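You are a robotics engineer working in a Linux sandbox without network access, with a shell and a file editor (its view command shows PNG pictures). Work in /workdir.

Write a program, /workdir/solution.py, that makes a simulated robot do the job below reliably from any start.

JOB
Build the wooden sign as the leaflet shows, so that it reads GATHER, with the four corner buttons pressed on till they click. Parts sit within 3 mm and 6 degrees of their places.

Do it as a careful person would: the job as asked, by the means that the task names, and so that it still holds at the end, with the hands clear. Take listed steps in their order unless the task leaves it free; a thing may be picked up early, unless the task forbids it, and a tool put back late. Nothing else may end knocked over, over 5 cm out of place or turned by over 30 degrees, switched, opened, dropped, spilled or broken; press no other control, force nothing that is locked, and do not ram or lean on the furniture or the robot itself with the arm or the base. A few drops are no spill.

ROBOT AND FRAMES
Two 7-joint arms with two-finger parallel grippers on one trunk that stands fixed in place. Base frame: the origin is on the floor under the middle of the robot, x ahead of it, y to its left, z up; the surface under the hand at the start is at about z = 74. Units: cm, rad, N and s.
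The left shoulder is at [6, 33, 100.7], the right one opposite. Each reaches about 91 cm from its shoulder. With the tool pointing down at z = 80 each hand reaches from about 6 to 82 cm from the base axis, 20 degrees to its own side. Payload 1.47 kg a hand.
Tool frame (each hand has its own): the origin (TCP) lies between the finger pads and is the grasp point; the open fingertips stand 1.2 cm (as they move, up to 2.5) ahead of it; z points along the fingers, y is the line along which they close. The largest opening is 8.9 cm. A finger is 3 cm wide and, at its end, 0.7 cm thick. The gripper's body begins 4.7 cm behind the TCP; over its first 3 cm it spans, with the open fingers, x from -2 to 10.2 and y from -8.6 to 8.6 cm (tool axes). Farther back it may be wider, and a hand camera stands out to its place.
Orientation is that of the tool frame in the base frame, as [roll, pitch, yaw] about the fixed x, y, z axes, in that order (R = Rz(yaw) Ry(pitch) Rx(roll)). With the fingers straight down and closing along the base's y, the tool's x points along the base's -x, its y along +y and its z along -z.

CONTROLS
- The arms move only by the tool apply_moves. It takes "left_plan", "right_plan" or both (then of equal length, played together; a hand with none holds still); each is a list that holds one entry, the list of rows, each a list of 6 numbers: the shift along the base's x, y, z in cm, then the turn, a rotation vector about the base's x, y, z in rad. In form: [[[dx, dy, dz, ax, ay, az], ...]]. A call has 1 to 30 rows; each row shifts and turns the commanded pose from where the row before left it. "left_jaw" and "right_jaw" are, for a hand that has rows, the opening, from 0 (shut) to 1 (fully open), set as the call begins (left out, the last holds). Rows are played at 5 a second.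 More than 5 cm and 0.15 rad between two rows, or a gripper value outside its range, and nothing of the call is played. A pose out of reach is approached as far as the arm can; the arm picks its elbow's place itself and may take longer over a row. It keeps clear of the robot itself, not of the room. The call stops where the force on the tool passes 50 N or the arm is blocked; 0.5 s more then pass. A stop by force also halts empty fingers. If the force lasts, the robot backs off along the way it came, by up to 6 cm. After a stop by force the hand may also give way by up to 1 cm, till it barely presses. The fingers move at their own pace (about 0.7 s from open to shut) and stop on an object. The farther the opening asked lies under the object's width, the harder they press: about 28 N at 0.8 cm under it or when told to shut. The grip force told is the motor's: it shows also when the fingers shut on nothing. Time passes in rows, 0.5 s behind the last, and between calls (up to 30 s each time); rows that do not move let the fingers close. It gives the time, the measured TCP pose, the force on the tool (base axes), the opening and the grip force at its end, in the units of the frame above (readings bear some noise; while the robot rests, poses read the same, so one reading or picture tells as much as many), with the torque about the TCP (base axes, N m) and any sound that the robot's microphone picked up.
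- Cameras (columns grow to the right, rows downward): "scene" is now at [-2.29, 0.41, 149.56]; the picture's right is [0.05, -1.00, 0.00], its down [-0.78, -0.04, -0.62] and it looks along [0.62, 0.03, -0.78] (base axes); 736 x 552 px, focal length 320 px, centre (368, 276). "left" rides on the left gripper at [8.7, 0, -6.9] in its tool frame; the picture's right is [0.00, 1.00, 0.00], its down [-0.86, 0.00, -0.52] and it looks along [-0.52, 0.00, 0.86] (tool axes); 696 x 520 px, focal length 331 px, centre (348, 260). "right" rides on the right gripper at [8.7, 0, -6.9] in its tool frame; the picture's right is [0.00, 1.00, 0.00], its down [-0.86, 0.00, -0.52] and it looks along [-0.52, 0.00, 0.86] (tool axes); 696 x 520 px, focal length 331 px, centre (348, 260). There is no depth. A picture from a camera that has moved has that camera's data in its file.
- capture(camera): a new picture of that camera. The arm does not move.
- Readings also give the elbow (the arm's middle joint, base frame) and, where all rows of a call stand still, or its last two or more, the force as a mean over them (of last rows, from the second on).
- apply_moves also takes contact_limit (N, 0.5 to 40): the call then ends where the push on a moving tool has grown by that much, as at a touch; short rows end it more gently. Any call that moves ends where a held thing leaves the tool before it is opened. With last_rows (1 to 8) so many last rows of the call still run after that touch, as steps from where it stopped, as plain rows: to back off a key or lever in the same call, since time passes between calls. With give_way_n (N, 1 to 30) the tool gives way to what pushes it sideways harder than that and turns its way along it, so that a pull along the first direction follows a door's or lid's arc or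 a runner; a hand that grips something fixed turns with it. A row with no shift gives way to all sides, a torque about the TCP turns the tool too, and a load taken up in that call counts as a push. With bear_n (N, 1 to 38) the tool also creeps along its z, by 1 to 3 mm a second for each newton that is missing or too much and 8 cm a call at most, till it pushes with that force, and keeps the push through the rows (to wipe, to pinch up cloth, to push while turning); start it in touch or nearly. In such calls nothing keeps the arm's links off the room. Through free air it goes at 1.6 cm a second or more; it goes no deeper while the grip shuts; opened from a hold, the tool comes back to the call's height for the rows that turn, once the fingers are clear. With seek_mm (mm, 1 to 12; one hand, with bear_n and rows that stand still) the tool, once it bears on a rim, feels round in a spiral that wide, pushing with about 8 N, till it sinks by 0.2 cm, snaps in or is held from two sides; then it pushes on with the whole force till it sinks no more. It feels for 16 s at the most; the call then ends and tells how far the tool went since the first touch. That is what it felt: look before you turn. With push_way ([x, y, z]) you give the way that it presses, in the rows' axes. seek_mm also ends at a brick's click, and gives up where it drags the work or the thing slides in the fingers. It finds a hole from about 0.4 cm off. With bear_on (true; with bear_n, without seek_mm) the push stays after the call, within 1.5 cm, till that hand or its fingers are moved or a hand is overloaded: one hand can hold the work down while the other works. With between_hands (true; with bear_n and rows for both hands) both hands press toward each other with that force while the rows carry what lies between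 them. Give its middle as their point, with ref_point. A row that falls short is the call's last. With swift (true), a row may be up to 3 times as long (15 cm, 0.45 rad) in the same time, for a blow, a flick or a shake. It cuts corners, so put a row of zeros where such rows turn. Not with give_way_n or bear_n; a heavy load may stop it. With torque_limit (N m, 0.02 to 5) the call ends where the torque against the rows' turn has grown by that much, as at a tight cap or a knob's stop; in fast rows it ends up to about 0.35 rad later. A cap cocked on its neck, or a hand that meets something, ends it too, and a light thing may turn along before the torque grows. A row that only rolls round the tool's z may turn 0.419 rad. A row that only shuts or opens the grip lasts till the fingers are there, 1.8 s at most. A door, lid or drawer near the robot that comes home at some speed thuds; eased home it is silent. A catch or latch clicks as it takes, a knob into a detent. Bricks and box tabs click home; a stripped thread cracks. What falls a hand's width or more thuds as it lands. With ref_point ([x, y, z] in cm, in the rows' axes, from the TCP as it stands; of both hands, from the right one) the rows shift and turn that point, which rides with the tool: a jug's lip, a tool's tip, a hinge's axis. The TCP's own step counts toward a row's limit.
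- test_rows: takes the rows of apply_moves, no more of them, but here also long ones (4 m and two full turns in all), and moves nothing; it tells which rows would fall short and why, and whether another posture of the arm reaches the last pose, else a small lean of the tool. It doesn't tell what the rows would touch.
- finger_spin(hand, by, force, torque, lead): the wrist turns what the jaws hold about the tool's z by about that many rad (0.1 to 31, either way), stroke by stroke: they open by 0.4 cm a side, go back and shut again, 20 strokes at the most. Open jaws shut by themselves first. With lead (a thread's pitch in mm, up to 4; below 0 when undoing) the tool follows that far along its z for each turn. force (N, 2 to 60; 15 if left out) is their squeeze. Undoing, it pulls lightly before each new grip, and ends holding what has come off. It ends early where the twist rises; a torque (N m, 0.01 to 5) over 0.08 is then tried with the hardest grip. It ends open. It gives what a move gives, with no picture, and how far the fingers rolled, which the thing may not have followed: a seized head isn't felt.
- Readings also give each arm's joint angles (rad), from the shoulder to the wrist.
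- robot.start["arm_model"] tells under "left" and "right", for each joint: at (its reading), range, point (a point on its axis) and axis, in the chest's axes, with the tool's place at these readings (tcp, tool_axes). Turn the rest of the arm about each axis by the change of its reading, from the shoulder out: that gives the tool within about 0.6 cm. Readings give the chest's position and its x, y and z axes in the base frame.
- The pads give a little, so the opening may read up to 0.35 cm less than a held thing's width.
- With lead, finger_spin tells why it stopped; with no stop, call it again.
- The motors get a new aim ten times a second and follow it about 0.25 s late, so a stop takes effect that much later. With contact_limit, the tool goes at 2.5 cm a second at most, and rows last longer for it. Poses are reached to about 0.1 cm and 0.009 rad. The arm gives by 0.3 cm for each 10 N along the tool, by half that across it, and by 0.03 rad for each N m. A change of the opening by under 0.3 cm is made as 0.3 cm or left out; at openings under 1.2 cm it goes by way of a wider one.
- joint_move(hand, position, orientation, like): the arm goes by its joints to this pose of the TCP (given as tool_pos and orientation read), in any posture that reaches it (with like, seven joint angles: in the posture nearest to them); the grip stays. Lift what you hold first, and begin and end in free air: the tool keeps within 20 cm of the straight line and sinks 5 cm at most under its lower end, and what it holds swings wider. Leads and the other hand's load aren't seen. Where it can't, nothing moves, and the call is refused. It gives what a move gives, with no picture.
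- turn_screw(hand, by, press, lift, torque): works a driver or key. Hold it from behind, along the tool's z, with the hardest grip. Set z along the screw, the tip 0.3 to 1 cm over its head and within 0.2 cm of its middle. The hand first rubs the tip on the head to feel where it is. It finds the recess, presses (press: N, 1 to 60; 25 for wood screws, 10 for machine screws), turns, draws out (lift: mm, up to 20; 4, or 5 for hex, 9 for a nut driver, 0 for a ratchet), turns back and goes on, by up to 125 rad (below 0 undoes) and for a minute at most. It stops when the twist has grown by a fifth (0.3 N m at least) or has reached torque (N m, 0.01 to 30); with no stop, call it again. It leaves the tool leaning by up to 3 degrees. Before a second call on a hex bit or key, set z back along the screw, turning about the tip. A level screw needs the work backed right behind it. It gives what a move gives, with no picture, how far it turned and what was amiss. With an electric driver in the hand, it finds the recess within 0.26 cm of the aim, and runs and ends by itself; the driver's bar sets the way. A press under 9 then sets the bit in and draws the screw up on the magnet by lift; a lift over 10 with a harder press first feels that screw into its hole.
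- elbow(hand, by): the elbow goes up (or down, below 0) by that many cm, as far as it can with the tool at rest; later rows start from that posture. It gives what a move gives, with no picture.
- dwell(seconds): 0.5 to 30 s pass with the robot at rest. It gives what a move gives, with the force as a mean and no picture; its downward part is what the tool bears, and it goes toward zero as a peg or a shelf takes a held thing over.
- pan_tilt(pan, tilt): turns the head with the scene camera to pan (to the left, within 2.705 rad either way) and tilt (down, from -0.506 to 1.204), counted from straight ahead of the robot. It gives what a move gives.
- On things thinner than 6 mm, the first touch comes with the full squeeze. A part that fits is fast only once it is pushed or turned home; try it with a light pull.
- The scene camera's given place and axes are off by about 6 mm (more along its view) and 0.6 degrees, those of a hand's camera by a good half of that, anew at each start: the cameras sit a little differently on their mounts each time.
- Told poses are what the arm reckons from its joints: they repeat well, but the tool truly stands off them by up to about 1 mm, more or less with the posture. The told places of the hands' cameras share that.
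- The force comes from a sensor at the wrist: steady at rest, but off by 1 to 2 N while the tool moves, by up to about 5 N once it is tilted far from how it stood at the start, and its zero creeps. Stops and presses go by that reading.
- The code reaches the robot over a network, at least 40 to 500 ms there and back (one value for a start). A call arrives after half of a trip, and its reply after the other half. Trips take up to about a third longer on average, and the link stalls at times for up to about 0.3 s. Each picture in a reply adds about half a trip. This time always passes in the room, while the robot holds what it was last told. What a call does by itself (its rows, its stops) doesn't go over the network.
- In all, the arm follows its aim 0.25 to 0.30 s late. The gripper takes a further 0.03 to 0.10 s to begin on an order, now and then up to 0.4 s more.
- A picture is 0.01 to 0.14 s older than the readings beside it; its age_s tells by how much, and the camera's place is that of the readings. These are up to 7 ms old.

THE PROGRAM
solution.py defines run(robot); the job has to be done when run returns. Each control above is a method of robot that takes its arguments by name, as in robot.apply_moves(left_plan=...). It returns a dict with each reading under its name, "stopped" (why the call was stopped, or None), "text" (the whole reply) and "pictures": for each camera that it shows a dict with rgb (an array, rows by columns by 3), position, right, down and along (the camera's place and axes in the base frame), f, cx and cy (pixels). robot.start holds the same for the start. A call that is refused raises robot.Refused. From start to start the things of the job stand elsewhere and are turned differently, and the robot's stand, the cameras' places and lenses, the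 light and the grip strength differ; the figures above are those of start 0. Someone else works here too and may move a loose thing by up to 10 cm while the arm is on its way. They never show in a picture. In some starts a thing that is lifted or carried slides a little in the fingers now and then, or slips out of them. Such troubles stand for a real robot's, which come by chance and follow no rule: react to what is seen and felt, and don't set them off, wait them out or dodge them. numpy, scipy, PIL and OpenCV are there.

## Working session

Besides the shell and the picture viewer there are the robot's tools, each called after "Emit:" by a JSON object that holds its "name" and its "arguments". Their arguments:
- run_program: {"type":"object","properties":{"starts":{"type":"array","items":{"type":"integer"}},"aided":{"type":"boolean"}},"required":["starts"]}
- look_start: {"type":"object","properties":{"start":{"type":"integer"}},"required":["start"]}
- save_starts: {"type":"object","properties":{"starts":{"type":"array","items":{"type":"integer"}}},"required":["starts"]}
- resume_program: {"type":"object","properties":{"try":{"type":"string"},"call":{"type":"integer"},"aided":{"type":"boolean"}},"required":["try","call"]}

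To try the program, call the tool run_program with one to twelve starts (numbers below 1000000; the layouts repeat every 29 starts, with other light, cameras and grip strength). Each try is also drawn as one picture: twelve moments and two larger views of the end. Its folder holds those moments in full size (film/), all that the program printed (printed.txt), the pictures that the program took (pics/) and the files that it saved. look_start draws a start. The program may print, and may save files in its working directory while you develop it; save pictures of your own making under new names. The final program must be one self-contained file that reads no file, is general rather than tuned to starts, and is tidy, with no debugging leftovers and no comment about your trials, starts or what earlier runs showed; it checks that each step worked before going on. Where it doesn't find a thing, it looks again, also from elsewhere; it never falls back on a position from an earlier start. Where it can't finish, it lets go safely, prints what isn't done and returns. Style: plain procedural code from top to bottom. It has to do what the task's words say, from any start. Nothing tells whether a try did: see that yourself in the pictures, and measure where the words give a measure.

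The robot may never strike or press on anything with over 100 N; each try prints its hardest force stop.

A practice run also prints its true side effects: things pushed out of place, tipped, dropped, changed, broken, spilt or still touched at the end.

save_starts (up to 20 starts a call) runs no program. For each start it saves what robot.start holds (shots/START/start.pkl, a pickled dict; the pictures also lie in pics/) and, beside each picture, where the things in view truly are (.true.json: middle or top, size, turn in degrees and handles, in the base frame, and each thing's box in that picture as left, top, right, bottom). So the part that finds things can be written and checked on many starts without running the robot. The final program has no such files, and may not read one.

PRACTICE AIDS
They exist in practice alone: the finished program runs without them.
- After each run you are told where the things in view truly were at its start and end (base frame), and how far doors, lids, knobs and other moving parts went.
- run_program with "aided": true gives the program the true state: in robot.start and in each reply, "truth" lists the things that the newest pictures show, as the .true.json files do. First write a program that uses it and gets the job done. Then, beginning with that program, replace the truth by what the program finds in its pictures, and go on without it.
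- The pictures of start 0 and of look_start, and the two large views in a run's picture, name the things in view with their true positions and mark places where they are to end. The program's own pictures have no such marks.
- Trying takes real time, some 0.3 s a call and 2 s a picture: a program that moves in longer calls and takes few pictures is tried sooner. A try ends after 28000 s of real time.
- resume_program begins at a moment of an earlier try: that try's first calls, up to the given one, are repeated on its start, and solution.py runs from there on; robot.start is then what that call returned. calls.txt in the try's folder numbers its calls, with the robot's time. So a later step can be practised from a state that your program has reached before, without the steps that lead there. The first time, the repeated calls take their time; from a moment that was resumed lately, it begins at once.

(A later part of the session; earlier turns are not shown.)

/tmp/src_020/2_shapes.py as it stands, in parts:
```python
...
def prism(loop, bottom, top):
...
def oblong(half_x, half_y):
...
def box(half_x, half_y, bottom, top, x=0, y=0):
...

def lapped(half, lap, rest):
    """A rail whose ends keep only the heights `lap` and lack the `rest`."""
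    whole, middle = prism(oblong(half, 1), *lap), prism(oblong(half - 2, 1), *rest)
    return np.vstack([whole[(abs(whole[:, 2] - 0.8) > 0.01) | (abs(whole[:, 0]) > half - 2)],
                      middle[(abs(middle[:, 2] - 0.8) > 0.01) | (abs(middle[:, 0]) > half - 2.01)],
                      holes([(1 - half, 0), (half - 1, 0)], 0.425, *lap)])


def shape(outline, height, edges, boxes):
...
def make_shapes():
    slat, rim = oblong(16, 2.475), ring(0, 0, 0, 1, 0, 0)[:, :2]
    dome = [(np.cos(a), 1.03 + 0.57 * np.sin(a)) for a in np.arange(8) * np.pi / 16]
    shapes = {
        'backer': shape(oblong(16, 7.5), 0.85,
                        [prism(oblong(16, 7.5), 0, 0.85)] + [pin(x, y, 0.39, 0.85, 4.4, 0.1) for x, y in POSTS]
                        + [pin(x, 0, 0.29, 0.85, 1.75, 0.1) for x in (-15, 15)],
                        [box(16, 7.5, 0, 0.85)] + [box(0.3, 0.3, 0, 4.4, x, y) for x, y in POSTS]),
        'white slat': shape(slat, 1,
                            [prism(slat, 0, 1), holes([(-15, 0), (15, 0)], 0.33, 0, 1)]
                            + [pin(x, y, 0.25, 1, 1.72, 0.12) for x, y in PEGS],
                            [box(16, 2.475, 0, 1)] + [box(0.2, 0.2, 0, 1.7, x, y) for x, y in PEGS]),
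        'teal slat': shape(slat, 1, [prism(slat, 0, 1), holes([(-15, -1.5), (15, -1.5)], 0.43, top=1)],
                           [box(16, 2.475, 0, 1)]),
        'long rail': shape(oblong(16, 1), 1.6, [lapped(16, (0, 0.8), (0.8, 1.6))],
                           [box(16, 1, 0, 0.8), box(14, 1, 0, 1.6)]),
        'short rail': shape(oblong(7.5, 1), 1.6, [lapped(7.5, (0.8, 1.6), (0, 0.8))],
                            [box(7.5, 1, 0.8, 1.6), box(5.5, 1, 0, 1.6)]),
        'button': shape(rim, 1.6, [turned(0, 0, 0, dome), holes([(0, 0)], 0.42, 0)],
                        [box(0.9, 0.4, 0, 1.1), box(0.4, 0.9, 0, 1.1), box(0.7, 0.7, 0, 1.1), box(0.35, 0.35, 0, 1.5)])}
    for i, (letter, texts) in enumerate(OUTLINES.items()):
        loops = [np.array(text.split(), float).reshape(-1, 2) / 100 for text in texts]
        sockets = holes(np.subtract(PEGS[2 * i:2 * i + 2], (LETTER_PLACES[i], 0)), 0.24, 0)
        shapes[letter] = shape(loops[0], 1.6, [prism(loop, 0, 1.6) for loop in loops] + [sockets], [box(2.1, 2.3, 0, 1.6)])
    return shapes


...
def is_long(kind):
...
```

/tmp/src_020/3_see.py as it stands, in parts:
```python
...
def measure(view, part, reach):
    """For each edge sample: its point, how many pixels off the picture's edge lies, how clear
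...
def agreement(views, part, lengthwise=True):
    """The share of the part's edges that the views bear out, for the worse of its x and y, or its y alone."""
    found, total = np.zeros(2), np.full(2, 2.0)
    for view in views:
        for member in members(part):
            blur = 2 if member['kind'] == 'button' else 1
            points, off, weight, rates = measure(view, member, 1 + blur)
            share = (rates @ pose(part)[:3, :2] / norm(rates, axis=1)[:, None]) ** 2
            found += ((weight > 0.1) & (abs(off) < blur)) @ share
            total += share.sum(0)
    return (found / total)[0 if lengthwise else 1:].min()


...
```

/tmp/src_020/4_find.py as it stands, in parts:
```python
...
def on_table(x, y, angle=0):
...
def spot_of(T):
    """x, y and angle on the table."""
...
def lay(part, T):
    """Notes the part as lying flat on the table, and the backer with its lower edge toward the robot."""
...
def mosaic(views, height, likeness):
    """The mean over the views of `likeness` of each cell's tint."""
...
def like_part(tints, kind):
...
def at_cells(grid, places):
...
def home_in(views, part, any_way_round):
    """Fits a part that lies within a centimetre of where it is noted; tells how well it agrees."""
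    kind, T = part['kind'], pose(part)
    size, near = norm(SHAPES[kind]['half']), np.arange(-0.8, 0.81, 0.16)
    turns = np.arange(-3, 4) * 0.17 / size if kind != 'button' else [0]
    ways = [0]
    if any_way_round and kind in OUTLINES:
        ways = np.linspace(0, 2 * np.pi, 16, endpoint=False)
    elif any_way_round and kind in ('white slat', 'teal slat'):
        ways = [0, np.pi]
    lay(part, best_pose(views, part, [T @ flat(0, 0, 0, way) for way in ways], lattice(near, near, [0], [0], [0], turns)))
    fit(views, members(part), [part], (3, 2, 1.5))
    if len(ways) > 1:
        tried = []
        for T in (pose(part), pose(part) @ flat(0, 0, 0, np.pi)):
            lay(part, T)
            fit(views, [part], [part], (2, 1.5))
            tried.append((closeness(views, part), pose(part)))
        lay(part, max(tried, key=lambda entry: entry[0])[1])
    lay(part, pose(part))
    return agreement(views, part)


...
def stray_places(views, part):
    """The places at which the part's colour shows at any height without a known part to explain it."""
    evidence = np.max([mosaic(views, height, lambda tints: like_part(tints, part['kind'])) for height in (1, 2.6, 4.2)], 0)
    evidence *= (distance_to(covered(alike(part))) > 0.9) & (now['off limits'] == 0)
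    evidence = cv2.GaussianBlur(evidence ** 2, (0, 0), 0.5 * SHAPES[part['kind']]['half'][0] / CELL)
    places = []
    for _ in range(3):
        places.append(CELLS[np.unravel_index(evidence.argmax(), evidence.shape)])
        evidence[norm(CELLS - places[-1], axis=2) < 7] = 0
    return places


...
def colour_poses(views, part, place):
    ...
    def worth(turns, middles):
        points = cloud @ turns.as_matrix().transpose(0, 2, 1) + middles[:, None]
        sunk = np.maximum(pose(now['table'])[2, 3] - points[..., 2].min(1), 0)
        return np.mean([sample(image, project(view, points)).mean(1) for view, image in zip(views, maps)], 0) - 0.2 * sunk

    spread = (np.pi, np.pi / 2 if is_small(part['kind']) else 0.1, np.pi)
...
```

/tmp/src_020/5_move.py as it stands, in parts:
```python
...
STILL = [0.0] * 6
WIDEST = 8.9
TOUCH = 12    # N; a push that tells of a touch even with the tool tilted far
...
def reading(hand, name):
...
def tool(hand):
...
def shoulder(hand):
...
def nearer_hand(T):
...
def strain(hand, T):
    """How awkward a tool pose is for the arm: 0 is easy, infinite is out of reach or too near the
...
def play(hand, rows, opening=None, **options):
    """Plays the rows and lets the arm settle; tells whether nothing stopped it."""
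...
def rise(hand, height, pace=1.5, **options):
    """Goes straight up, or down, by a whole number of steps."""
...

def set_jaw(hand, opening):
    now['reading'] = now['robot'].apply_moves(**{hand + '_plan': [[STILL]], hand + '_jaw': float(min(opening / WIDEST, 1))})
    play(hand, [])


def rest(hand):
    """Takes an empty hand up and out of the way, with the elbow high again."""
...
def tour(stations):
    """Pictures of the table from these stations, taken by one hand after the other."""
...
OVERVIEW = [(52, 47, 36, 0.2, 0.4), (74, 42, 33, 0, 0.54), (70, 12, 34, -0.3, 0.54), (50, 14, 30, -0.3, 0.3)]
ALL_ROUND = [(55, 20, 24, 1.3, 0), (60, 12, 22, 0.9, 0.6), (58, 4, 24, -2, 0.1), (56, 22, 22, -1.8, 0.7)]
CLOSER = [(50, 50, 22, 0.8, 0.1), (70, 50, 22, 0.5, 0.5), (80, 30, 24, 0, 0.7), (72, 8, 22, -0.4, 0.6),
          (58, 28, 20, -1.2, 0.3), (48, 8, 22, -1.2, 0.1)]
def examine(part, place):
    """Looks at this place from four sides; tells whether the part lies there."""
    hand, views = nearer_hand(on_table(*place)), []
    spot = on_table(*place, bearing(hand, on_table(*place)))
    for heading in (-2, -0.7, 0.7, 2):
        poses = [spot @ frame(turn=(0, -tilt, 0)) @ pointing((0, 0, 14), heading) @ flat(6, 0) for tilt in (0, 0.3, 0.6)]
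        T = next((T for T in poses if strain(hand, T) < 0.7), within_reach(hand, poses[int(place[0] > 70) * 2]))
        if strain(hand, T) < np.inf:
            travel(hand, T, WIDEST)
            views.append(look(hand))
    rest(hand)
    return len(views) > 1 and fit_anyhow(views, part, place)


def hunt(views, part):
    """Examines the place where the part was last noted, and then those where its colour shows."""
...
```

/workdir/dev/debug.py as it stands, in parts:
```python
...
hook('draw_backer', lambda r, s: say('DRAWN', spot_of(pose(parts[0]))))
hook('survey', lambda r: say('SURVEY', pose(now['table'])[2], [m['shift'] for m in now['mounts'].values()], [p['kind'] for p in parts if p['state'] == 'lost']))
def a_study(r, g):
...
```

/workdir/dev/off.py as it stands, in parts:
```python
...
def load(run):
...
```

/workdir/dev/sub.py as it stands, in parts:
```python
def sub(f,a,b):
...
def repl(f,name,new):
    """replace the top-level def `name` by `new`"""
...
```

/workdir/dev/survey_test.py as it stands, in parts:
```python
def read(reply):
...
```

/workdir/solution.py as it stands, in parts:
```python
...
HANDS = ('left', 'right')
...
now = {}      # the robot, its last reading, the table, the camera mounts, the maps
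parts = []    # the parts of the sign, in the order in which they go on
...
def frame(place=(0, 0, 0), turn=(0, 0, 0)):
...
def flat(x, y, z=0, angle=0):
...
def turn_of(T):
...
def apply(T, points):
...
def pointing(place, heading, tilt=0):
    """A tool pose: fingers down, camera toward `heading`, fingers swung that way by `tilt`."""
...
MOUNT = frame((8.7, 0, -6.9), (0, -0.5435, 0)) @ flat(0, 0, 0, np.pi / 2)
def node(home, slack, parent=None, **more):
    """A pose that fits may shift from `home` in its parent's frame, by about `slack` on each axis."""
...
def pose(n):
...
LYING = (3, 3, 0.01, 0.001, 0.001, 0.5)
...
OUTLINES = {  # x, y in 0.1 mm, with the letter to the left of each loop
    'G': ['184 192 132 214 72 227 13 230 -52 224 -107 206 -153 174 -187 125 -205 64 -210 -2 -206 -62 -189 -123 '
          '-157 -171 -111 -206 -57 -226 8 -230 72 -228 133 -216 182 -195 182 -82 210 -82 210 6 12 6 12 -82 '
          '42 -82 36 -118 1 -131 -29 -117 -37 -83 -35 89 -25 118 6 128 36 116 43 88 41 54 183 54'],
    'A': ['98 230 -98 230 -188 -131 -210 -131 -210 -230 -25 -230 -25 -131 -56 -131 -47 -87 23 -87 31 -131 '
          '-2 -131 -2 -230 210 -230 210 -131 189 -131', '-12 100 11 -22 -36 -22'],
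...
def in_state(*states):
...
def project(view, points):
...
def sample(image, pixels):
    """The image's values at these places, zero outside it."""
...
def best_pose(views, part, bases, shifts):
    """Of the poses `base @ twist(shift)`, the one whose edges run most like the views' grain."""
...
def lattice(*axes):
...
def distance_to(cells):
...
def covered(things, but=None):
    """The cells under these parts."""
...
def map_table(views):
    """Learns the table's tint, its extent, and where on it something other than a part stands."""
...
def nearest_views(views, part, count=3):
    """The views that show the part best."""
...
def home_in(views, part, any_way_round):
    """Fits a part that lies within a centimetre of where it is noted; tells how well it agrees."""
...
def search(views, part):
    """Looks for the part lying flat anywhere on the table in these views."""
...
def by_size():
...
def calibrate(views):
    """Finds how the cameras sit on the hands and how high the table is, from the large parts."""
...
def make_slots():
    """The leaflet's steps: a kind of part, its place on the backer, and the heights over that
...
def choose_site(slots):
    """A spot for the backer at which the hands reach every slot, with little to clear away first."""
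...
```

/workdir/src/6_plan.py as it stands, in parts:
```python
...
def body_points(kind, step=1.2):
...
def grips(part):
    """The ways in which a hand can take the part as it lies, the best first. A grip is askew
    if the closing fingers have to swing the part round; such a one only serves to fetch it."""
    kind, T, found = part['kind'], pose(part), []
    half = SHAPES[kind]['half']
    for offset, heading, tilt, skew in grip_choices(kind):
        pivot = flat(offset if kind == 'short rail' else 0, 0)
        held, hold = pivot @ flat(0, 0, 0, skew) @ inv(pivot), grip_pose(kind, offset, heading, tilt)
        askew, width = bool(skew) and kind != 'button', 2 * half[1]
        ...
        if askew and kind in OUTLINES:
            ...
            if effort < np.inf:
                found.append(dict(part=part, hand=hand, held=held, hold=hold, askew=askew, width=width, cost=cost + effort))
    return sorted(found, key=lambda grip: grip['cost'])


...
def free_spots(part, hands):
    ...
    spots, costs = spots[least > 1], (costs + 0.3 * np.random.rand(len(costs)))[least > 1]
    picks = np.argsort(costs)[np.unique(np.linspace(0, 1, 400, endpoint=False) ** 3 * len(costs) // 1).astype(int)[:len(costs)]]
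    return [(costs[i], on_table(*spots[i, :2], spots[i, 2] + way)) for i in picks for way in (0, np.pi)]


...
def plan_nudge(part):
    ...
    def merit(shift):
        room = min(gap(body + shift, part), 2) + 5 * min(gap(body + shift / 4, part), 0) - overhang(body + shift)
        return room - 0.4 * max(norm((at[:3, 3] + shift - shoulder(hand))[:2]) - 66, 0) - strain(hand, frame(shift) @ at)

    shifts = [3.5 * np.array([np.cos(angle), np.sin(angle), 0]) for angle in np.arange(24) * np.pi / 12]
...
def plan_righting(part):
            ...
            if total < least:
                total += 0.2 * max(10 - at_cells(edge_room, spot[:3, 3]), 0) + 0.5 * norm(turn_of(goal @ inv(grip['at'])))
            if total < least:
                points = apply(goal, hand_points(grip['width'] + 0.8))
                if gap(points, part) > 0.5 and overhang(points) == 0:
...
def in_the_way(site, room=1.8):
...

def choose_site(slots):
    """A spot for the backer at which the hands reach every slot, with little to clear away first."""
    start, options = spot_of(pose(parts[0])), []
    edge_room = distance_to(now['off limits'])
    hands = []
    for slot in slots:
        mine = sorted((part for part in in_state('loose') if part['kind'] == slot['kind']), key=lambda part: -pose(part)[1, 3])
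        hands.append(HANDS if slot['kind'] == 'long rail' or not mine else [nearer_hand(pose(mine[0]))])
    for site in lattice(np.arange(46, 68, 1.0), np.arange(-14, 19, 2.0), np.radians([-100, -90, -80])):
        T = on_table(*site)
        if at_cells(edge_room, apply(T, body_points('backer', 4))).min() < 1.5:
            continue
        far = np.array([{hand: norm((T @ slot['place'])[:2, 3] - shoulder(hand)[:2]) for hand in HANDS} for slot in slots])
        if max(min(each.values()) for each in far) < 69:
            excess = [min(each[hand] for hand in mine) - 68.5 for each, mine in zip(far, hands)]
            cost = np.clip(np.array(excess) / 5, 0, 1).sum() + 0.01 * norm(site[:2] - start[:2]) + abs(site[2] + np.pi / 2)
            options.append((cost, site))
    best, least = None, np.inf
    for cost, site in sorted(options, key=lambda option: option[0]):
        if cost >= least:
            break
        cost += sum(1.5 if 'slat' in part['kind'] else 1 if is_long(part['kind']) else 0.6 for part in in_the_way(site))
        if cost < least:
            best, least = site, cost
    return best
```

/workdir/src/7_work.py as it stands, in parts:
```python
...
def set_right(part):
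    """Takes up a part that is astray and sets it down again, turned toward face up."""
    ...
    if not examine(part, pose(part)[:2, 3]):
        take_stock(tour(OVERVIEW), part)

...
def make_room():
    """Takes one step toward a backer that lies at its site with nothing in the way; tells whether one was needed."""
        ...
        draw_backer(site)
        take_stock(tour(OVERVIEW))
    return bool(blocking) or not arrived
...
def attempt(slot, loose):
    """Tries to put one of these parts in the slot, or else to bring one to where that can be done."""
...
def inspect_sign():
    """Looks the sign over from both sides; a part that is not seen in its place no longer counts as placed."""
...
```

View /workdir/runs/021_start4/film.png

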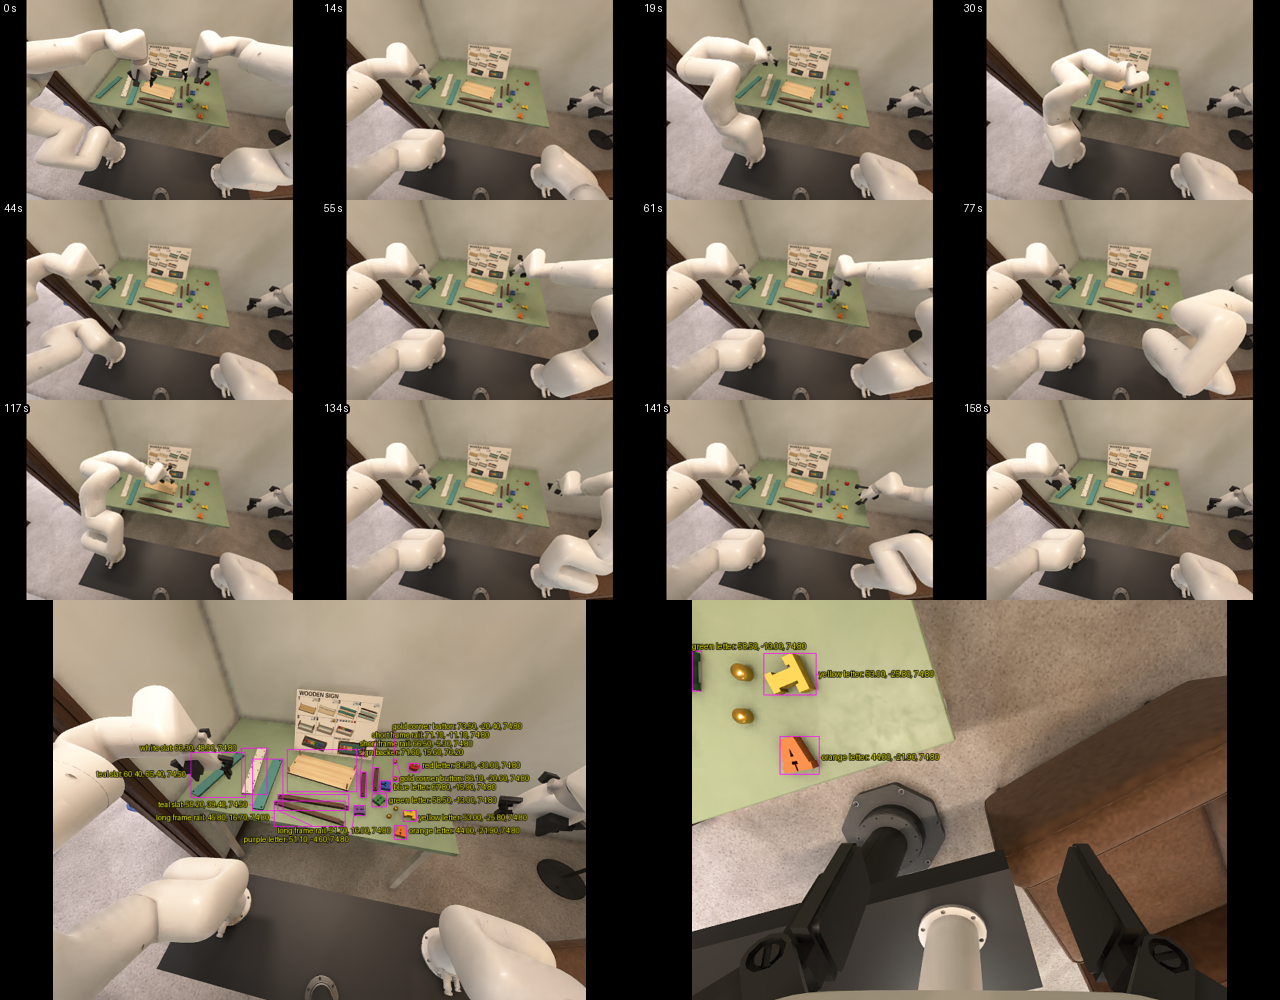

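```bash
cd /workdir; cat > /tmp/e.py <<'EOF'
exec(open('dev/sub.py').read())
repl('5_move.py', 'take_stock', '''
def find_parts(views, doubted=None):
    """Brings the noted places of the loose parts up to date, examining any that is missing or doubted."""
    for part in by_size():
        if part['state'] == 'loose' and home_in(nearest_views(views, part), part, False) < 0.45:
            part['state'] = 'lost'
    for part in by_size():
        if part['state'] == 'lost':
            search(views, part)
    for part in parts[1:]:
        if part['state'] == 'lost' or part is doubted:
            hunt(views, part)


def take_stock(doubted=None):
    """Looks the table over, and once more from closer by if a part is missing."""
    find_parts(tour(OVERVIEW), doubted)
    if in_state('lost'):
        find_parts(tour(OVERVIEW + CLOSER))
''')
repl('5_move.py', 'survey', '''
def survey(kinds, stations):
    """Maps the table, calibrates the cameras and finds parts of these kinds, all afresh."""
    parts[:] = [node(np.eye(4), LYING, kind=kind, state='lost', failures=0) for kind in kinds]
    now['mounts'] = {hand: node(MOUNT, (0.5, 0.5, 0.5, 0.01, 0.01, 0.01)) for hand in HANDS}
    views = tour(stations)
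    map_table(views)
    calibrate(views)
    find_parts(views)
    fixed = np.uint8(~now['bare'] & (distance_to(covered(in_state('loose', 'astray'))) > 2.5))
    now['off limits'] = cv2.morphologyEx(fixed, cv2.MORPH_OPEN, np.ones((4, 4))) | (now['top'] == 0)
''')
s=open('src/7_work.py').read()
s=s.replace("take_stock(tour(OVERVIEW), part)","take_stock(part)").replace("take_stock(tour(OVERVIEW))","take_stock()")
open('src/7_work.py','w').write(s)
repl('7_work.py', 'fill', '''
def is_filled(slot):
    return 'part' in slot and slot['part']['state'] == 'placed'


def fill(slot):
    """Works till a part sits in this slot, first setting right whatever hinders that; tells whether one does."""
    searches = 0
    for _ in range(40):
        if is_filled(slot):
            break
        loose = [part for part in in_state('loose') if part['kind'] == slot['kind']]
        if in_state('astray'):
            set_right(min(in_state('astray'), key=lambda part: part['failures']))
        elif not loose or parts[0]['state'] != 'loose':
            searches += 1
            if searches > 2:
                break
            find_parts(tour(OVERVIEW + ALL_ROUND + CLOSER))
        elif not make_room():
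            attempt(slot, loose)
    return is_filled(slot)
''')
repl('7_work.py', 'run', '''
def prepare(slots):
    """Finds the parts and a site for the backer, starting over if any of them is missing, as when
    a thing was moved between two pictures. Tells whether there is a site."""
    for more in ([], CLOSER, CLOSER):
        survey(['backer'] + [slot['kind'] for slot in slots], OVERVIEW + ALL_ROUND + more)
        now['site'] = choose_site(slots) if parts[0]['state'] == 'loose' else None
        if now['site'] is not None and not in_state('lost'):
            break
    return now['site'] is not None


def build(slots):
    """Fills the slots in their order and inspects the sign; letters that have come off are put on again."""
    for _ in range(3):
        if not all(fill(slot) for slot in slots):
            break
        inspect_sign()
        missing = {part['kind'] for part in in_state('lost')}
        if not missing or not missing.issubset(OUTLINES):
            break


def withdraw(hand):
    """Lowers whatever the hand still holds till it touches, lets go and goes to rest."""
    width = reading(hand, 'grip_width')
    if width > 0.6 and reading(hand, 'finger_force') > 10:
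        rise(hand, pose(now['table'])[2, 3] + 2.5 - tool(hand)[2, 3], 0.4, contact_limit=TOUCH)
        set_jaw(hand, width + 0.8)
    rest(hand)


def run(robot):
    now.clear()
    now.update(robot=robot, reading=robot.start, wall=55, clicks=0)
    now['table'] = node(flat(0, 0, 74), (1e-4, 1e-4, 1, 0.001, 0.001, 1e-6))
    slots = make_slots()
    try:
        for hand in HANDS:
            rest(hand)
        if prepare(slots):
            build(slots)
        else:
            print('Found no backer, or no place for it that both hands reach.')
    except robot.Refused as refusal:
        print('The robot refused a call:', refusal)
    for hand in HANDS:
        withdraw(hand)
    undone = [slot['kind'] for slot in slots if not is_filled(slot)]
    undone += ['the click of a button' for part in in_state('placed') if part.get('clicked') is False]
    print('Not done: ' + ', '.join(undone) if undone else 'The sign is built and reads GATHER.')
''')
EOF
python /tmp/e.py; sed -i "s/hook('survey', lambda r: /hook('survey', lambda r, *a: /" dev/debug.py; mv dev/inject.py dev/inject_rails.py; sh dev/mk.sh final; awk 'length > 120 {print FILENAME": "FNR": "length}' src/*.py; python -m pyflakes solution.py 2>&1 | head; grep -h "finger_force" -r runs/021_start2/printed.txt | head -2; python - <<'EOF'
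import pickle
L=pickle.load(open('runs/019_start45/log.pkl','rb'))
import collections
print([(round(l['r'][l['h']+'_grip_width'],1), l['r'][l['h']+'_finger_force']) for l in L[20:70]])
EOF
```

```text
1768 solution.py
src/2_shapes.py: 126: 123
src/4_find.py: 140: 122
src/4_find.py: 207: 123
src/4_find.py: 243: 122
src/5_move.py: 117: 124
src/5_move.py: 172: 121
src/6_plan.py: 93: 124
src/6_plan.py: 152: 128
src/6_plan.py: 188: 121
src/6_plan.py: 252: 122
src/6_plan.py: 288: 127
src/6_plan.py: 294: 123
src/6_plan.py: 297: 123
python3.13: No module named pyflakes
[(8.9, 0.0), (8.9, 0.1), (8.9, 0.0), (8.9, 0.1), (8.9, 0.0), (8.9, 0.1), (8.9, 0.0), (8.9, 0.0), (8.9, 0.0), (8.9, 0.1), (8.9, 0.0), (3.1, 0.1), (8.9, 0.1), (8.9, 0.0), (8.1, 0.0), (8.9, 0.0), (8.9, 0.0), (8.9, 0.0), (8.9, 0.0), (8.9, 0.0), (8.9, 0.1), (8.9, 0.0), (8.9, 0.1), (8.9, 0.0), (6.1, 0.1), (4.9, 27.7), (8.9, 0.1), (4.9, 28.3), (8.9, 0.0), (4.9, 27.6), (8.9, 0.1), (4.9, 27.3), (8.9, 0.0), (4.9, 27.5), (8.9, 0.0), (8.9, 0.0), (8.9, 0.1), (8.9, 0.1), (6.2, 0.1), (4.9, 27.8), (8.9, 0.0), (4.9, 27.8), (8.9, 0.0), (4.9, 28.1), (8.9, 0.0), (4.9, 28.2), (8.9, 0.1), (4.9, 27.4), (8.9, 0.1), (4.9, 28.4)]
```

```bash
cd /workdir; cat > /tmp/e.py <<'EOF'
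exec(open('dev/sub.py').read())
sub('2_shapes.py', """                        [box(0.9, 0.4, 0, 1.1), box(0.4, 0.9, 0, 1.1), box(0.7, 0.7, 0, 1.1), box(0.35, 0.35, 0, 1.5)])}
""", """                        [box(0.9, 0.4, 0, 1.1), box(0.4, 0.9, 0, 1.1), box(0.7, 0.7, 0, 1.1), box(0.35, 0.35, 0, 1.5)]),
    }
""")
sub('2_shapes.py', """        shapes[letter] = shape(loops[0], 1.6, [prism(loop, 0, 1.6) for loop in loops] + [sockets], [box(2.1, 2.3, 0, 1.6)])
""", """        walls = [prism(loop, 0, 1.6) for loop in loops]
        shapes[letter] = shape(loops[0], 1.6, walls + [sockets], [box(2.1, 2.3, 0, 1.6)])
""")
sub('4_find.py', """    lay(part, best_pose(views, part, [T @ flat(0, 0, 0, way) for way in ways], lattice(near, near, [0], [0], [0], turns)))
""", """    bases = [T @ flat(0, 0, 0, way) for way in ways]
    lay(part, best_pose(views, part, bases, lattice(near, near, [0], [0], [0], turns)))
""")
sub('4_find.py', """    evidence = np.max([mosaic(views, height, lambda tints: like_part(tints, part['kind'])) for height in (1, 2.6, 4.2)], 0)
""", """    layers = [mosaic(views, height, lambda tints: like_part(tints, part['kind'])) for height in (1, 2.6, 4.2)]
    evidence = np.max(layers, 0)
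""")
sub('4_find.py', """        return np.mean([sample(image, project(view, points)).mean(1) for view, image in zip(views, maps)], 0) - 0.2 * sunk
""", """        each = [sample(image, project(view, points)).mean(1) for view, image in zip(views, maps)]
        return np.mean(each, 0) - 0.2 * sunk
""")
repl('5_move.py', 'set_jaw', '''
def set_jaw(hand, opening):
    orders = {hand + '_plan': [[STILL]], hand + '_jaw': float(min(opening / WIDEST, 1))}
    now['reading'] = now['robot'].apply_moves(**orders)
    play(hand, [])
''')
sub('5_move.py', """        poses = [spot @ frame(turn=(0, -tilt, 0)) @ pointing((0, 0, 14), heading) @ flat(6, 0) for tilt in (0, 0.3, 0.6)]
""", """        over = pointing((0, 0, 14), heading) @ flat(6, 0)
        poses = [spot @ frame(turn=(0, -tilt, 0)) @ over for tilt in (0, 0.3, 0.6)]
""")
sub('6_plan.py', """                found.append(dict(part=part, hand=hand, held=held, hold=hold, askew=askew, width=width, cost=cost + effort))
""", """                found.append(dict(part=part, hand=hand, held=held, hold=hold, askew=askew, width=width,
                                  cost=cost + effort))
""")
sub('6_plan.py', """    picks = np.argsort(costs)[np.unique(np.linspace(0, 1, 400, endpoint=False) ** 3 * len(costs) // 1).astype(int)[:len(costs)]]
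""", """    ranks = np.unique(np.int32(np.linspace(0, 1, 400, endpoint=False) ** 3 * len(costs)))
    picks = np.argsort(costs)[ranks[ranks < len(costs)]]
""")
sub('6_plan.py', """        return room - 0.4 * max(norm((at[:3, 3] + shift - shoulder(hand))[:2]) - 66, 0) - strain(hand, frame(shift) @ at)
""", """        far = norm((at[:3, 3] + shift - shoulder(hand))[:2])
        return room - 0.4 * max(far - 66, 0) - strain(hand, frame(shift) @ at)
""")
sub('6_plan.py', """                total += 0.2 * max(10 - at_cells(edge_room, spot[:3, 3]), 0) + 0.5 * norm(turn_of(goal @ inv(grip['at'])))
""", """                total += 0.2 * max(10 - at_cells(edge_room, spot[:3, 3]), 0)
                total += 0.5 * norm(turn_of(goal @ inv(grip['at'])))
""")
repl('6_plan.py', 'choose_site', '''
def choose_site(slots):
    """A spot for the backer at which the hands reach every slot, with little to clear away first."""
    start, edge_room = spot_of(pose(parts[0])), distance_to(now['off limits'])
    handy, options = [], []
    for slot in slots:
        sides = {nearer_hand(pose(part)) for part in in_state('loose') if part['kind'] == slot['kind']}
        handy.append(HANDS if slot['kind'] == 'long rail' or not sides else [min(sides)])
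    for site in lattice(np.arange(46, 68, 1.0), np.arange(-14, 19, 2.0), np.radians([-100, -90, -80])):
        T = on_table(*site)
        if at_cells(edge_room, apply(T, body_points('backer', 4))).min() < 1.5:
            continue
        places = [(T @ slot['place'])[:2, 3] for slot in slots]
        far = [{hand: norm(place - shoulder(hand)[:2]) for hand in HANDS} for place in places]
        if max(min(each.values()) for each in far) < 69:
            excess = np.array([min(each[hand] for hand in hands) - 68.5 for each, hands in zip(far, handy)])
            cost = np.clip(excess / 5, 0, 1).sum() + 0.01 * norm(site[:2] - start[:2]) + abs(site[2] + np.pi / 2)
            options.append((cost, site))
    best, least = None, np.inf
    for cost, site in sorted(options, key=lambda option: option[0]):
        if cost >= least:
            break
        for part in in_the_way(site):
            cost += 1.5 if 'slat' in part['kind'] else 1 if is_long(part['kind']) else 0.6
        if cost < least:
            best, least = site, cost
    return best
''')
EOF
python /tmp/e.py; sh dev/mk.sh final; awk 'length > 120 {print FILENAME": "FNR": "length}' src/*.py
python - <<'EOF'
import ast,re
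src=open('/workdir/solution.py').read()
t=ast.parse(src)
names=[n.name for n in t.body if isinstance(n,ast.FunctionDef)]+[x.id for n in t.body if isinstance(n,ast.Assign) for tg in n.targets for x in ast.walk(tg) if isinstance(x,ast.Name)]
for n in names:
    c=len(re.findall(r'\b%s\b'%n,src))
    if c<2: print('unused',n)
# unused locals
for f in ast.walk(t):
    if isinstance(f,ast.FunctionDef):
        st={x.id for x in ast.walk(f) if isinstance(x,ast.Name) and isinstance(x.ctx,ast.Store)}|{a.arg for a in f.args.args}
        ld={x.id for x in ast.walk(f) if isinstance(x,ast.Name) and isinstance(x.ctx,ast.Load)}
        if st-ld-{'_'}: print(f.name,st-ld)
        sh=st&set(names)
        if sh: print('  shadows',f.name,sh)
EOF
```

```text
1780 solution.py
  shadows lapped {'rest'}
agreement {'points'}
best_pose {'score', '_'}
```

```bash
cd /workdir; cat > /tmp/e.py <<'EOF'
exec(open('dev/sub.py').read())
sub('6_plan.py', """        sides = {nearer_hand(pose(part)) for part in in_state('loose') if part['kind'] == slot['kind']}
        handy.append(HANDS if slot['kind'] == 'long rail' or not sides else [min(sides)])
""", """        on_left = [pose(part)[1, 3] > 0 for part in in_state('loose') if part['kind'] == slot['kind']]
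        handy.append(HANDS if slot['kind'] == 'long rail' or not on_left else ['left' if any(on_left) else 'right'])
""")
sub('2_shapes.py', """def lapped(half, lap, rest):
    \"\"\"A rail whose ends keep only the heights `lap` and lack the `rest`.\"\"\"
    whole, middle = prism(oblong(half, 1), *lap), prism(oblong(half - 2, 1), *rest)
""", """def lapped(half, lap, cut):
    \"\"\"A rail whose ends keep the heights `lap` and lack the heights `cut`.\"\"\"
    whole, middle = prism(oblong(half, 1), *lap), prism(oblong(half - 2, 1), *cut)
""")
sub('3_see.py', "points, off, weight, rates = measure(view, member, 1 + blur)", "_, off, weight, rates = measure(view, member, 1 + blur)")
EOF
python /tmp/e.py; sh dev/mk.sh final; awk 'length > 120 {print FILENAME": "FNR": "length}' src/*.py
```

```text
1780 solution.py
```

Emit:
{"name": "run_program", "arguments": {"starts": [100,101,102,103,104,105]}}

```text
start 100: the program ran to its end; ended at 1335 s after 797 calls; force stops 0; side effects: none; picture: runs/022_start100/film.png
truly, at the start (base frame, cm): sign backer middle [67.8, 9.2, 76.2], turned -92.0 degrees; teal slat middle [60.2, 29.5, 74.5], turned 0.0 degrees; long frame rail middle [41.8, 6.1, 74.8], turned -95.0 degrees; short frame rail middle [80.5, -16.0, 74.8], turned 173.0 degrees; teal slat middle [57.7, 50.4, 74.5], turned 7.0 degrees; long frame rail middle [51.1, 3.4, 74.8], turned 75.0 degrees; short frame rail middle [74.4, -16.8, 74.8], turned 2.0 degrees; red letter middle [45.4, -43.1, 74.8], turned -65.0 degrees; orange letter middle [47.4, -30.8, 74.8], turned -84.0 degrees; yellow letter middle [81.4, -28.5, 74.8], turned 141.0 degrees; green letter middle [69.5, -28.4, 74.8], turned 98.0 degrees; blue letter middle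 [56.9, -40.9, 74.8], turned -75.0 degrees; purple letter middle [67.6, -12.7, 74.8], turned -123.0 degrees; white slat middle [66.1, 38.0, 74.8], turned -6.0 degrees; gold corner button middle [61.0, -20.0, 74.8], turned -76.0 degrees; gold corner button middle [52.4, -19.0, 74.8], turned 98.0 degrees
truly, at the end (base frame, cm): sign backer middle [53.3, -0.1, 76.2], turned -89.0 degrees; teal slat middle [58.3, 0.0, 75.4], turned 91.0 degrees; long frame rail middle [59.9, 0.0, 76.7], turned -89.0 degrees; short frame rail middle [53.6, -15.1, 76.7], turned -89.0 degrees; teal slat middle [48.3, -0.2, 75.4], turned -89.0 degrees; long frame rail middle [46.8, -0.2, 76.7], turned 91.0 degrees; short frame rail middle [53.1, 14.9, 76.7], turned -89.0 degrees; red letter middle [53.2, 11.4, 76.7], turned -89.0 degrees; orange letter middle [53.3, 6.8, 76.7], turned -90.0 degrees; yellow letter middle [53.4, 2.2, 76.7], turned -89.0 degrees; green letter middle [53.4, -2.4, 76.7], turned -89.0 degrees; blue letter middle [53.4, -7.0, 76.7], turned -89.0 degrees; purple letter middle [53.5, -11.6, 76.7], turned -89.0 degrees; white slat middle [53.4, -0.1, 75.7], turned -89.0 degrees; gold corner button middle [60.0, -15.0, 78.4], turned -94.0 degrees; gold corner button middle [47.0, -15.2, 78.4], turned -80.0 degrees
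The sign is built and reads GATHER.

start 101: the program ran to its end; ended at 1936 s after 999 calls; force stops 0; side effects: none; picture: runs/022_start101/film.png
truly, at the start (base frame, cm): sign backer middle [74.1, 11.5, 76.2], turned -90.0 degrees; teal slat middle [59.9, 10.8, 74.5], turned -94.0 degrees; long frame rail middle [45.5, 17.6, 74.8], turned -89.0 degrees; short frame rail middle [60.1, -39.9, 74.8], turned 46.0 degrees; teal slat middle [66.7, 56.6, 74.5], turned -180.0 degrees; long frame rail middle [50.9, 18.9, 74.8], turned -85.0 degrees; short frame rail middle [68.3, -19.0, 74.8], turned -88.0 degrees; red letter middle [46.4, -3.7, 74.8], turned -165.0 degrees; orange letter middle [55.5, -20.3, 74.8], turned -69.0 degrees; yellow letter middle [63.0, -27.3, 74.8], turned 100.0 degrees; green letter middle [55.2, -28.0, 74.8], turned -77.0 degrees; blue letter middle [47.3, -38.9, 74.8], turned 111.0 degrees; purple letter middle [45.5, -25.2, 74.8], turned 174.0 degrees; white slat middle [62.4, 43.4, 74.8], turned -2.0 degrees; gold corner button middle [71.0, -14.6, 74.8], turned -38.0 degrees; gold corner button middle [67.2, -10.1, 74.8], turned 0.0 degrees
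truly, at the end (base frame, cm): sign backer middle [49.2, 2.0, 76.2], turned -90.0 degrees; teal slat middle [54.2, 1.9, 75.4], turned 90.0 degrees; long frame rail middle [55.7, 1.9, 76.7], turned -90.0 degrees; short frame rail middle [49.2, -13.0, 76.7], turned 90.0 degrees; teal slat middle [44.2, 2.0, 75.4], turned -90.0 degrees; long frame rail middle [42.7, 2.0, 76.7], turned -90.0 degrees; short frame rail middle [49.1, 17.0, 76.7], turned -90.0 degrees; red letter middle [49.1, 13.5, 76.7], turned -90.0 degrees; orange letter middle [49.2, 8.9, 76.7], turned -90.0 degrees; yellow letter middle [49.2, 4.3, 76.7], turned -90.0 degrees; green letter middle [49.3, -0.3, 76.7], turned -90.0 degrees; blue letter middle [49.2, -4.9, 76.7], turned -90.0 degrees; purple letter middle [49.2, -9.5, 76.7], turned -90.0 degrees; white slat middle [49.2, 2.0, 75.7], turned -90.0 degrees; gold corner button middle [55.7, 17.0, 78.4], turned 3.0 degrees; gold corner button middle [42.7, 16.9, 78.4], turned 81.0 degrees
The sign is built and reads GATHER.

start 102: the program ran to its end; ended at 1528 s after 899 calls; force stops 0; side effects: none; picture: runs/022_start102/film.png
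truly, at the start (base frame, cm): sign backer middle [67.3, -0.2, 76.2], turned -92.0 degrees; teal slat middle [70.5, 23.1, 74.5], turned 1.0 degrees; long frame rail middle [49.9, 4.8, 74.8], turned -85.0 degrees; short frame rail middle [55.7, -47.8, 74.8], turned 78.0 degrees; teal slat middle [63.7, 48.1, 74.5], turned 163.0 degrees; long frame rail middle [56.7, -0.7, 74.8], turned -90.0 degrees; short frame rail middle [78.1, -29.9, 74.8], turned 82.0 degrees; red letter middle [59.9, -30.8, 74.8], turned -80.0 degrees; orange letter middle [57.2, -20.9, 74.8], turned 84.0 degrees; yellow letter middle [73.8, -40.5, 74.8], turned 153.0 degrees; green letter middle [51.8, -37.9, 74.8], turned -101.0 degrees; blue letter middle [65.6, -21.5, 74.8], turned -72.0 degrees; purple letter middle [50.3, -28.7, 74.8], turned -84.0 degrees; white slat middle [68.5, 33.4, 74.8], turned -9.0 degrees; gold corner button middle [79.6, -35.8, 74.8], turned -62.0 degrees; gold corner button middle [80.7, -17.0, 74.8], turned 179.0 degrees
truly, at the end (base frame, cm): sign backer middle [54.3, 2.1, 76.2], turned -90.0 degrees; teal slat middle [49.3, 2.2, 75.4], turned -90.0 degrees; long frame rail middle [60.9, 2.1, 76.7], turned -90.0 degrees; short frame rail middle [54.4, 17.1, 76.7], turned 90.0 degrees; teal slat middle [59.4, 2.1, 75.4], turned 90.0 degrees; long frame rail middle [47.8, 2.2, 76.7], turned -90.0 degrees; short frame rail middle [54.3, -12.9, 76.7], turned 90.0 degrees; red letter middle [54.4, 13.6, 76.7], turned -90.0 degrees; orange letter middle [54.4, 9.0, 76.7], turned -90.0 degrees; yellow letter middle [54.4, 4.4, 76.7], turned -90.0 degrees; green letter middle [54.3, -0.2, 76.7], turned -90.0 degrees; blue letter middle [54.4, -4.8, 76.7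], turned -90.0 degrees; purple letter middle [54.3, -9.4, 76.7], turned -90.0 degrees; white slat middle [54.4, 2.1, 75.7], turned -90.0 degrees; gold corner button middle [60.9, 17.1, 78.4], turned 22.0 degrees; gold corner button middle [47.8, -12.8, 78.4], turned 147.0 degrees
The sign is built and reads GATHER.

start 103: the program ran to its end; ended at 10032 s after 4632 calls; force stops 6, the hardest at 50 N; side effects: none; picture: runs/022_start103/film.png
truly, at the start (base frame, cm): sign backer middle [65.7, 3.3, 76.2], turned -91.0 degrees; teal slat middle [60.2, 24.5, 74.5], turned 0.0 degrees; long frame rail middle [44.4, 1.9, 74.8], turned -92.0 degrees; short frame rail middle [73.0, -20.2, 74.8], turned -108.0 degrees; teal slat middle [64.1, 43.3, 74.5], turned -16.0 degrees; long frame rail middle [49.0, 1.7, 74.8], turned -88.0 degrees; short frame rail middle [73.3, -32.5, 74.8], turned 39.0 degrees; red letter middle [78.3, -7.9, 74.8], turned 41.0 degrees; orange letter middle [54.9, -22.8, 74.8], turned -95.0 degrees; yellow letter middle [58.3, -39.4, 74.8], turned 165.0 degrees; green letter middle [57.3, -30.4, 74.8], turned 110.0 degrees; blue letter middle [44.8, -45.5, 74.8], turned -141.0 degrees; purple letter middle [45.0, -34.1, 74.8], turned -114.0 degrees; white slat middle [57.6, 31.3, 74.8], turned -1.0 degrees; gold corner button middle [51.3, -31.1, 74.8], turned -178.0 degrees; gold corner button middle [41.1, -18.9, 74.8], turned 92.0 degrees
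truly, at the end (base frame, cm): sign backer middle [74.3, 32.1, 76.2], turned -46.0 degrees; teal slat middle [70.6, 28.6, 75.4], turned -46.0 degrees; long frame rail middle [69.6, 27.6, 76.7], turned -46.0 degrees; short frame rail middle [84.7, 21.3, 76.7], turned -46.0 degrees; teal slat middle [77.9, 35.6, 75.4], turned 134.0 degrees; long frame rail middle [79.0, 36.7, 76.7], turned -46.0 degrees; short frame rail middle [63.9, 42.9, 76.7], turned 134.0 degrees; red letter middle [78.8, -7.7, 74.8], turned 34.0 degrees; orange letter middle [54.9, -22.8, 74.8], turned -95.0 degrees; yellow letter middle [58.3, -39.4, 74.8], turned 165.0 degrees; green letter middle [57.3, -30.4, 74.8], turned 110.0 degrees; blue letter middle [44.8, -45.5, 74.8], turned -141.0 degrees; purple letter middle [45.0, -34.1, 74.8], turned -114.0 degrees; white slat middle [74.3, 32.1, 75.7], turned -46.0 degrees; gold corner button middle [80.0, 16.8, 78.4], turned 110.0 degrees; gold corner button middle [59.2, 38.4, 78.4], turned 41.0 degrees
Not done: button, G, A, T, H, E, R

start 104: the program ran to its end; ended at 1571 s after 891 calls; force stops 0; side effects: none; picture: runs/022_start104/film.png
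truly, at the start (base frame, cm): sign backer middle [63.3, 17.3, 76.2], turned -84.0 degrees; teal slat middle [66.3, 42.4, 74.5], turned 9.0 degrees; long frame rail middle [46.7, 19.2, 74.8], turned -93.0 degrees; short frame rail middle [59.3, -11.4, 74.8], turned 3.0 degrees; teal slat middle [66.3, 63.5, 74.5], turned 177.0 degrees; long frame rail middle [51.7, 16.0, 74.8], turned -90.0 degrees; short frame rail middle [63.6, -23.4, 74.8], turned 91.0 degrees; red letter middle [77.6, -9.3, 74.8], turned 33.0 degrees; orange letter middle [61.1, -30.7, 74.8], turned 162.0 degrees; yellow letter middle [48.2, -23.3, 74.8], turned -138.0 degrees; green letter middle [43.4, -13.1, 74.8], turned 29.0 degrees; blue letter middle [77.5, 9.7, 74.8], turned -111.0 degrees; purple letter middle [52.4, -9.1, 74.8], turned -54.0 degrees; white slat middle [57.3, 54.0, 74.8], turned -5.0 degrees; gold corner button middle [43.5, -1.7, 74.8], turned 36.0 degrees; gold corner button middle [46.7, -35.0, 74.8], turned 106.0 degrees
truly, at the end (base frame, cm): sign backer middle [57.2, -2.1, 76.2], turned -90.0 degrees; teal slat middle [52.1, -2.1, 75.4], turned -90.0 degrees; long frame rail middle [63.7, -2.2, 76.7], turned 89.0 degrees; short frame rail middle [57.2, 12.9, 76.7], turned -91.0 degrees; teal slat middle [62.2, -2.1, 75.4], turned 89.0 degrees; long frame rail middle [50.6, -2.0, 76.7], turned -91.0 degrees; short frame rail middle [57.0, -17.1, 76.7], turned 89.0 degrees; red letter middle [57.2, 9.4, 76.7], turned -90.0 degrees; orange letter middle [57.2, 4.8, 76.7], turned -91.0 degrees; yellow letter middle [57.2, 0.2, 76.7], turned -90.0 degrees; green letter middle [57.2, -4.4, 76.7], turned -90.0 degrees; blue letter middle [57.1, -8.9, 76.7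], turned -90.0 degrees; purple letter middle [57.1, -13.6, 76.7], turned -90.0 degrees; white slat middle [57.2, -2.1, 75.7], turned -90.0 degrees; gold corner button middle [63.8, 12.9, 78.4], turned 41.0 degrees; gold corner button middle [50.5, -17.0, 78.4], turned 27.0 degrees
The sign is built and reads GATHER.

start 105: the program ran to its end; ended at 1921 s after 957 calls; force stops 0; side effects: none; picture: runs/022_start105/film.png
truly, at the start (base frame, cm): sign backer middle [66.2, -4.0, 76.2], turned -90.0 degrees; teal slat middle [59.9, 21.9, 74.5], turned -8.0 degrees; long frame rail middle [44.9, -4.2, 74.8], turned -87.0 degrees; short frame rail middle [78.9, -21.7, 74.8], turned 173.0 degrees; teal slat middle [79.2, 42.1, 74.5], turned 176.0 degrees; long frame rail middle [49.8, -2.9, 74.8], turned -91.0 degrees; short frame rail middle [78.9, -45.5, 74.8], turned -8.0 degrees; red letter middle [68.2, -28.5, 74.8], turned 12.0 degrees; orange letter middle [45.7, -24.2, 74.8], turned 82.0 degrees; yellow letter middle [55.9, -29.9, 74.8], turned 162.0 degrees; green letter middle [43.9, -47.4, 74.8], turned 150.0 degrees; blue letter middle [61.4, -55.7, 74.8], turned 136.0 degrees; purple letter middle [58.3, -44.5, 74.8], turned -150.0 degrees; white slat middle [61.5, 33.1, 74.8], turned 3.0 degrees; gold corner button middle [53.8, -7.6, 74.8], turned -178.0 degrees; gold corner button middle [62.4, -24.5, 74.8], turned -19.0 degrees
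truly, at the end (base frame, cm): sign backer middle [61.3, -4.3, 76.2], turned -90.0 degrees; teal slat middle [66.4, -4.2, 75.4], turned 90.0 degrees; long frame rail middle [67.8, -4.3, 76.7], turned 90.0 degrees; short frame rail middle [61.3, 10.7, 76.7], turned 90.0 degrees; teal slat middle [56.3, -4.3, 75.4], turned -90.0 degrees; long frame rail middle [54.8, -4.3, 76.7], turned -90.0 degrees; short frame rail middle [61.4, -19.3, 76.7], turned -90.0 degrees; red letter middle [61.3, 7.1, 76.7], turned -90.0 degrees; orange letter middle [61.3, 2.5, 76.7], turned -90.0 degrees; yellow letter middle [61.4, -2.1, 76.7], turned -90.0 degrees; green letter middle [61.4, -6.7, 76.7], turned -90.0 degrees; blue letter middle [61.4, -11.3, 76.7], turned -90.0 degrees; purple letter middle [61.4, -15.9, 76.7], turned -90.0 degrees; white slat middle [61.4, -4.4, 75.7], turned -90.0 degrees; gold corner button middle [67.9, -19.3, 78.4], turned 178.0 degrees; gold corner button middle [67.7, 10.7, 78.4], turned 123.0 degrees
The sign is built and reads GATHER.
```

View /workdir/runs/022_start103/film.png

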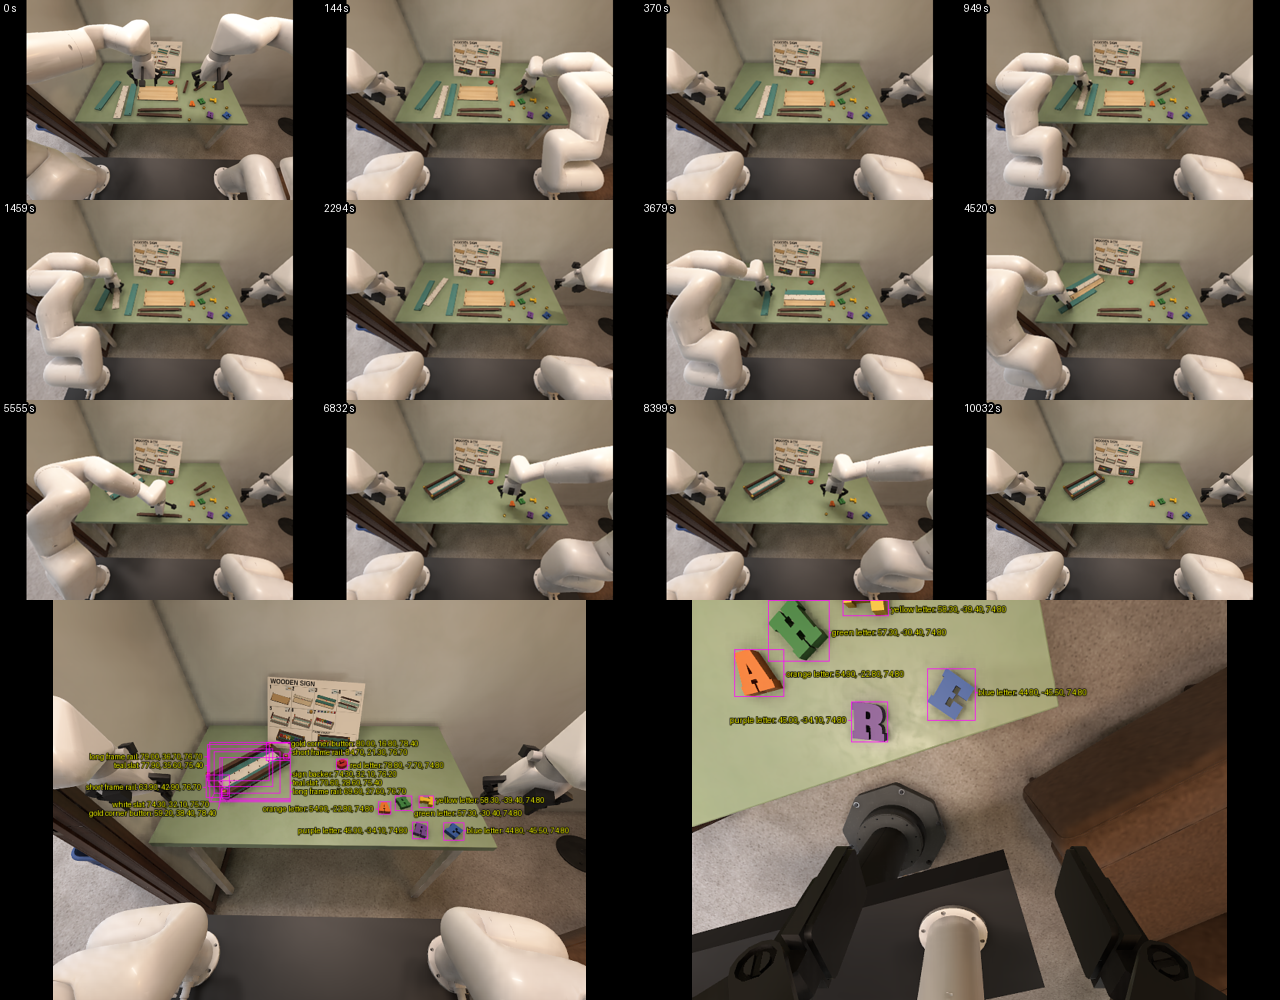

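```bash
cd /workdir; ls runs/022_start103 runs/022_start103/pics | head -30; ls runs/022_start103/pics | wc -l; grep -v -E "s (apply_moves|capture|joint_move)$" runs/022_start103/calls.txt | head -40 | cut -c1-200; cat runs/022_start103/pics/$(ls runs/022_start103/pics | sed -n 201p) | head -40
```

```text
runs/022_start103:
calls.txt
film
film.png
pics
printed.txt
solution.py

runs/022_start103/pics:
000_left.json
000_left.png
000_right.json
000_right.png
000_scene.json
000_scene.png
008_left.json
008_left.png
011_left.json
011_left.png
013_left.json
013_left.png
016_left.json
016_left.png
018_left.json
018_left.png
021_left.json
021_left.png
024_left.json
024_left.png
026_left.json
2986
{"position": [64.78, 9.79, 96.41], "right": [-0.9932, 0.1165, -0.0078], "down": [0.0954, 0.8486, 0.5203], "along": [0.0673, 0.516, -0.854], "f": 331.3, "cx": 348.0, "cy": 260.0, "age_s": 0.04}
```

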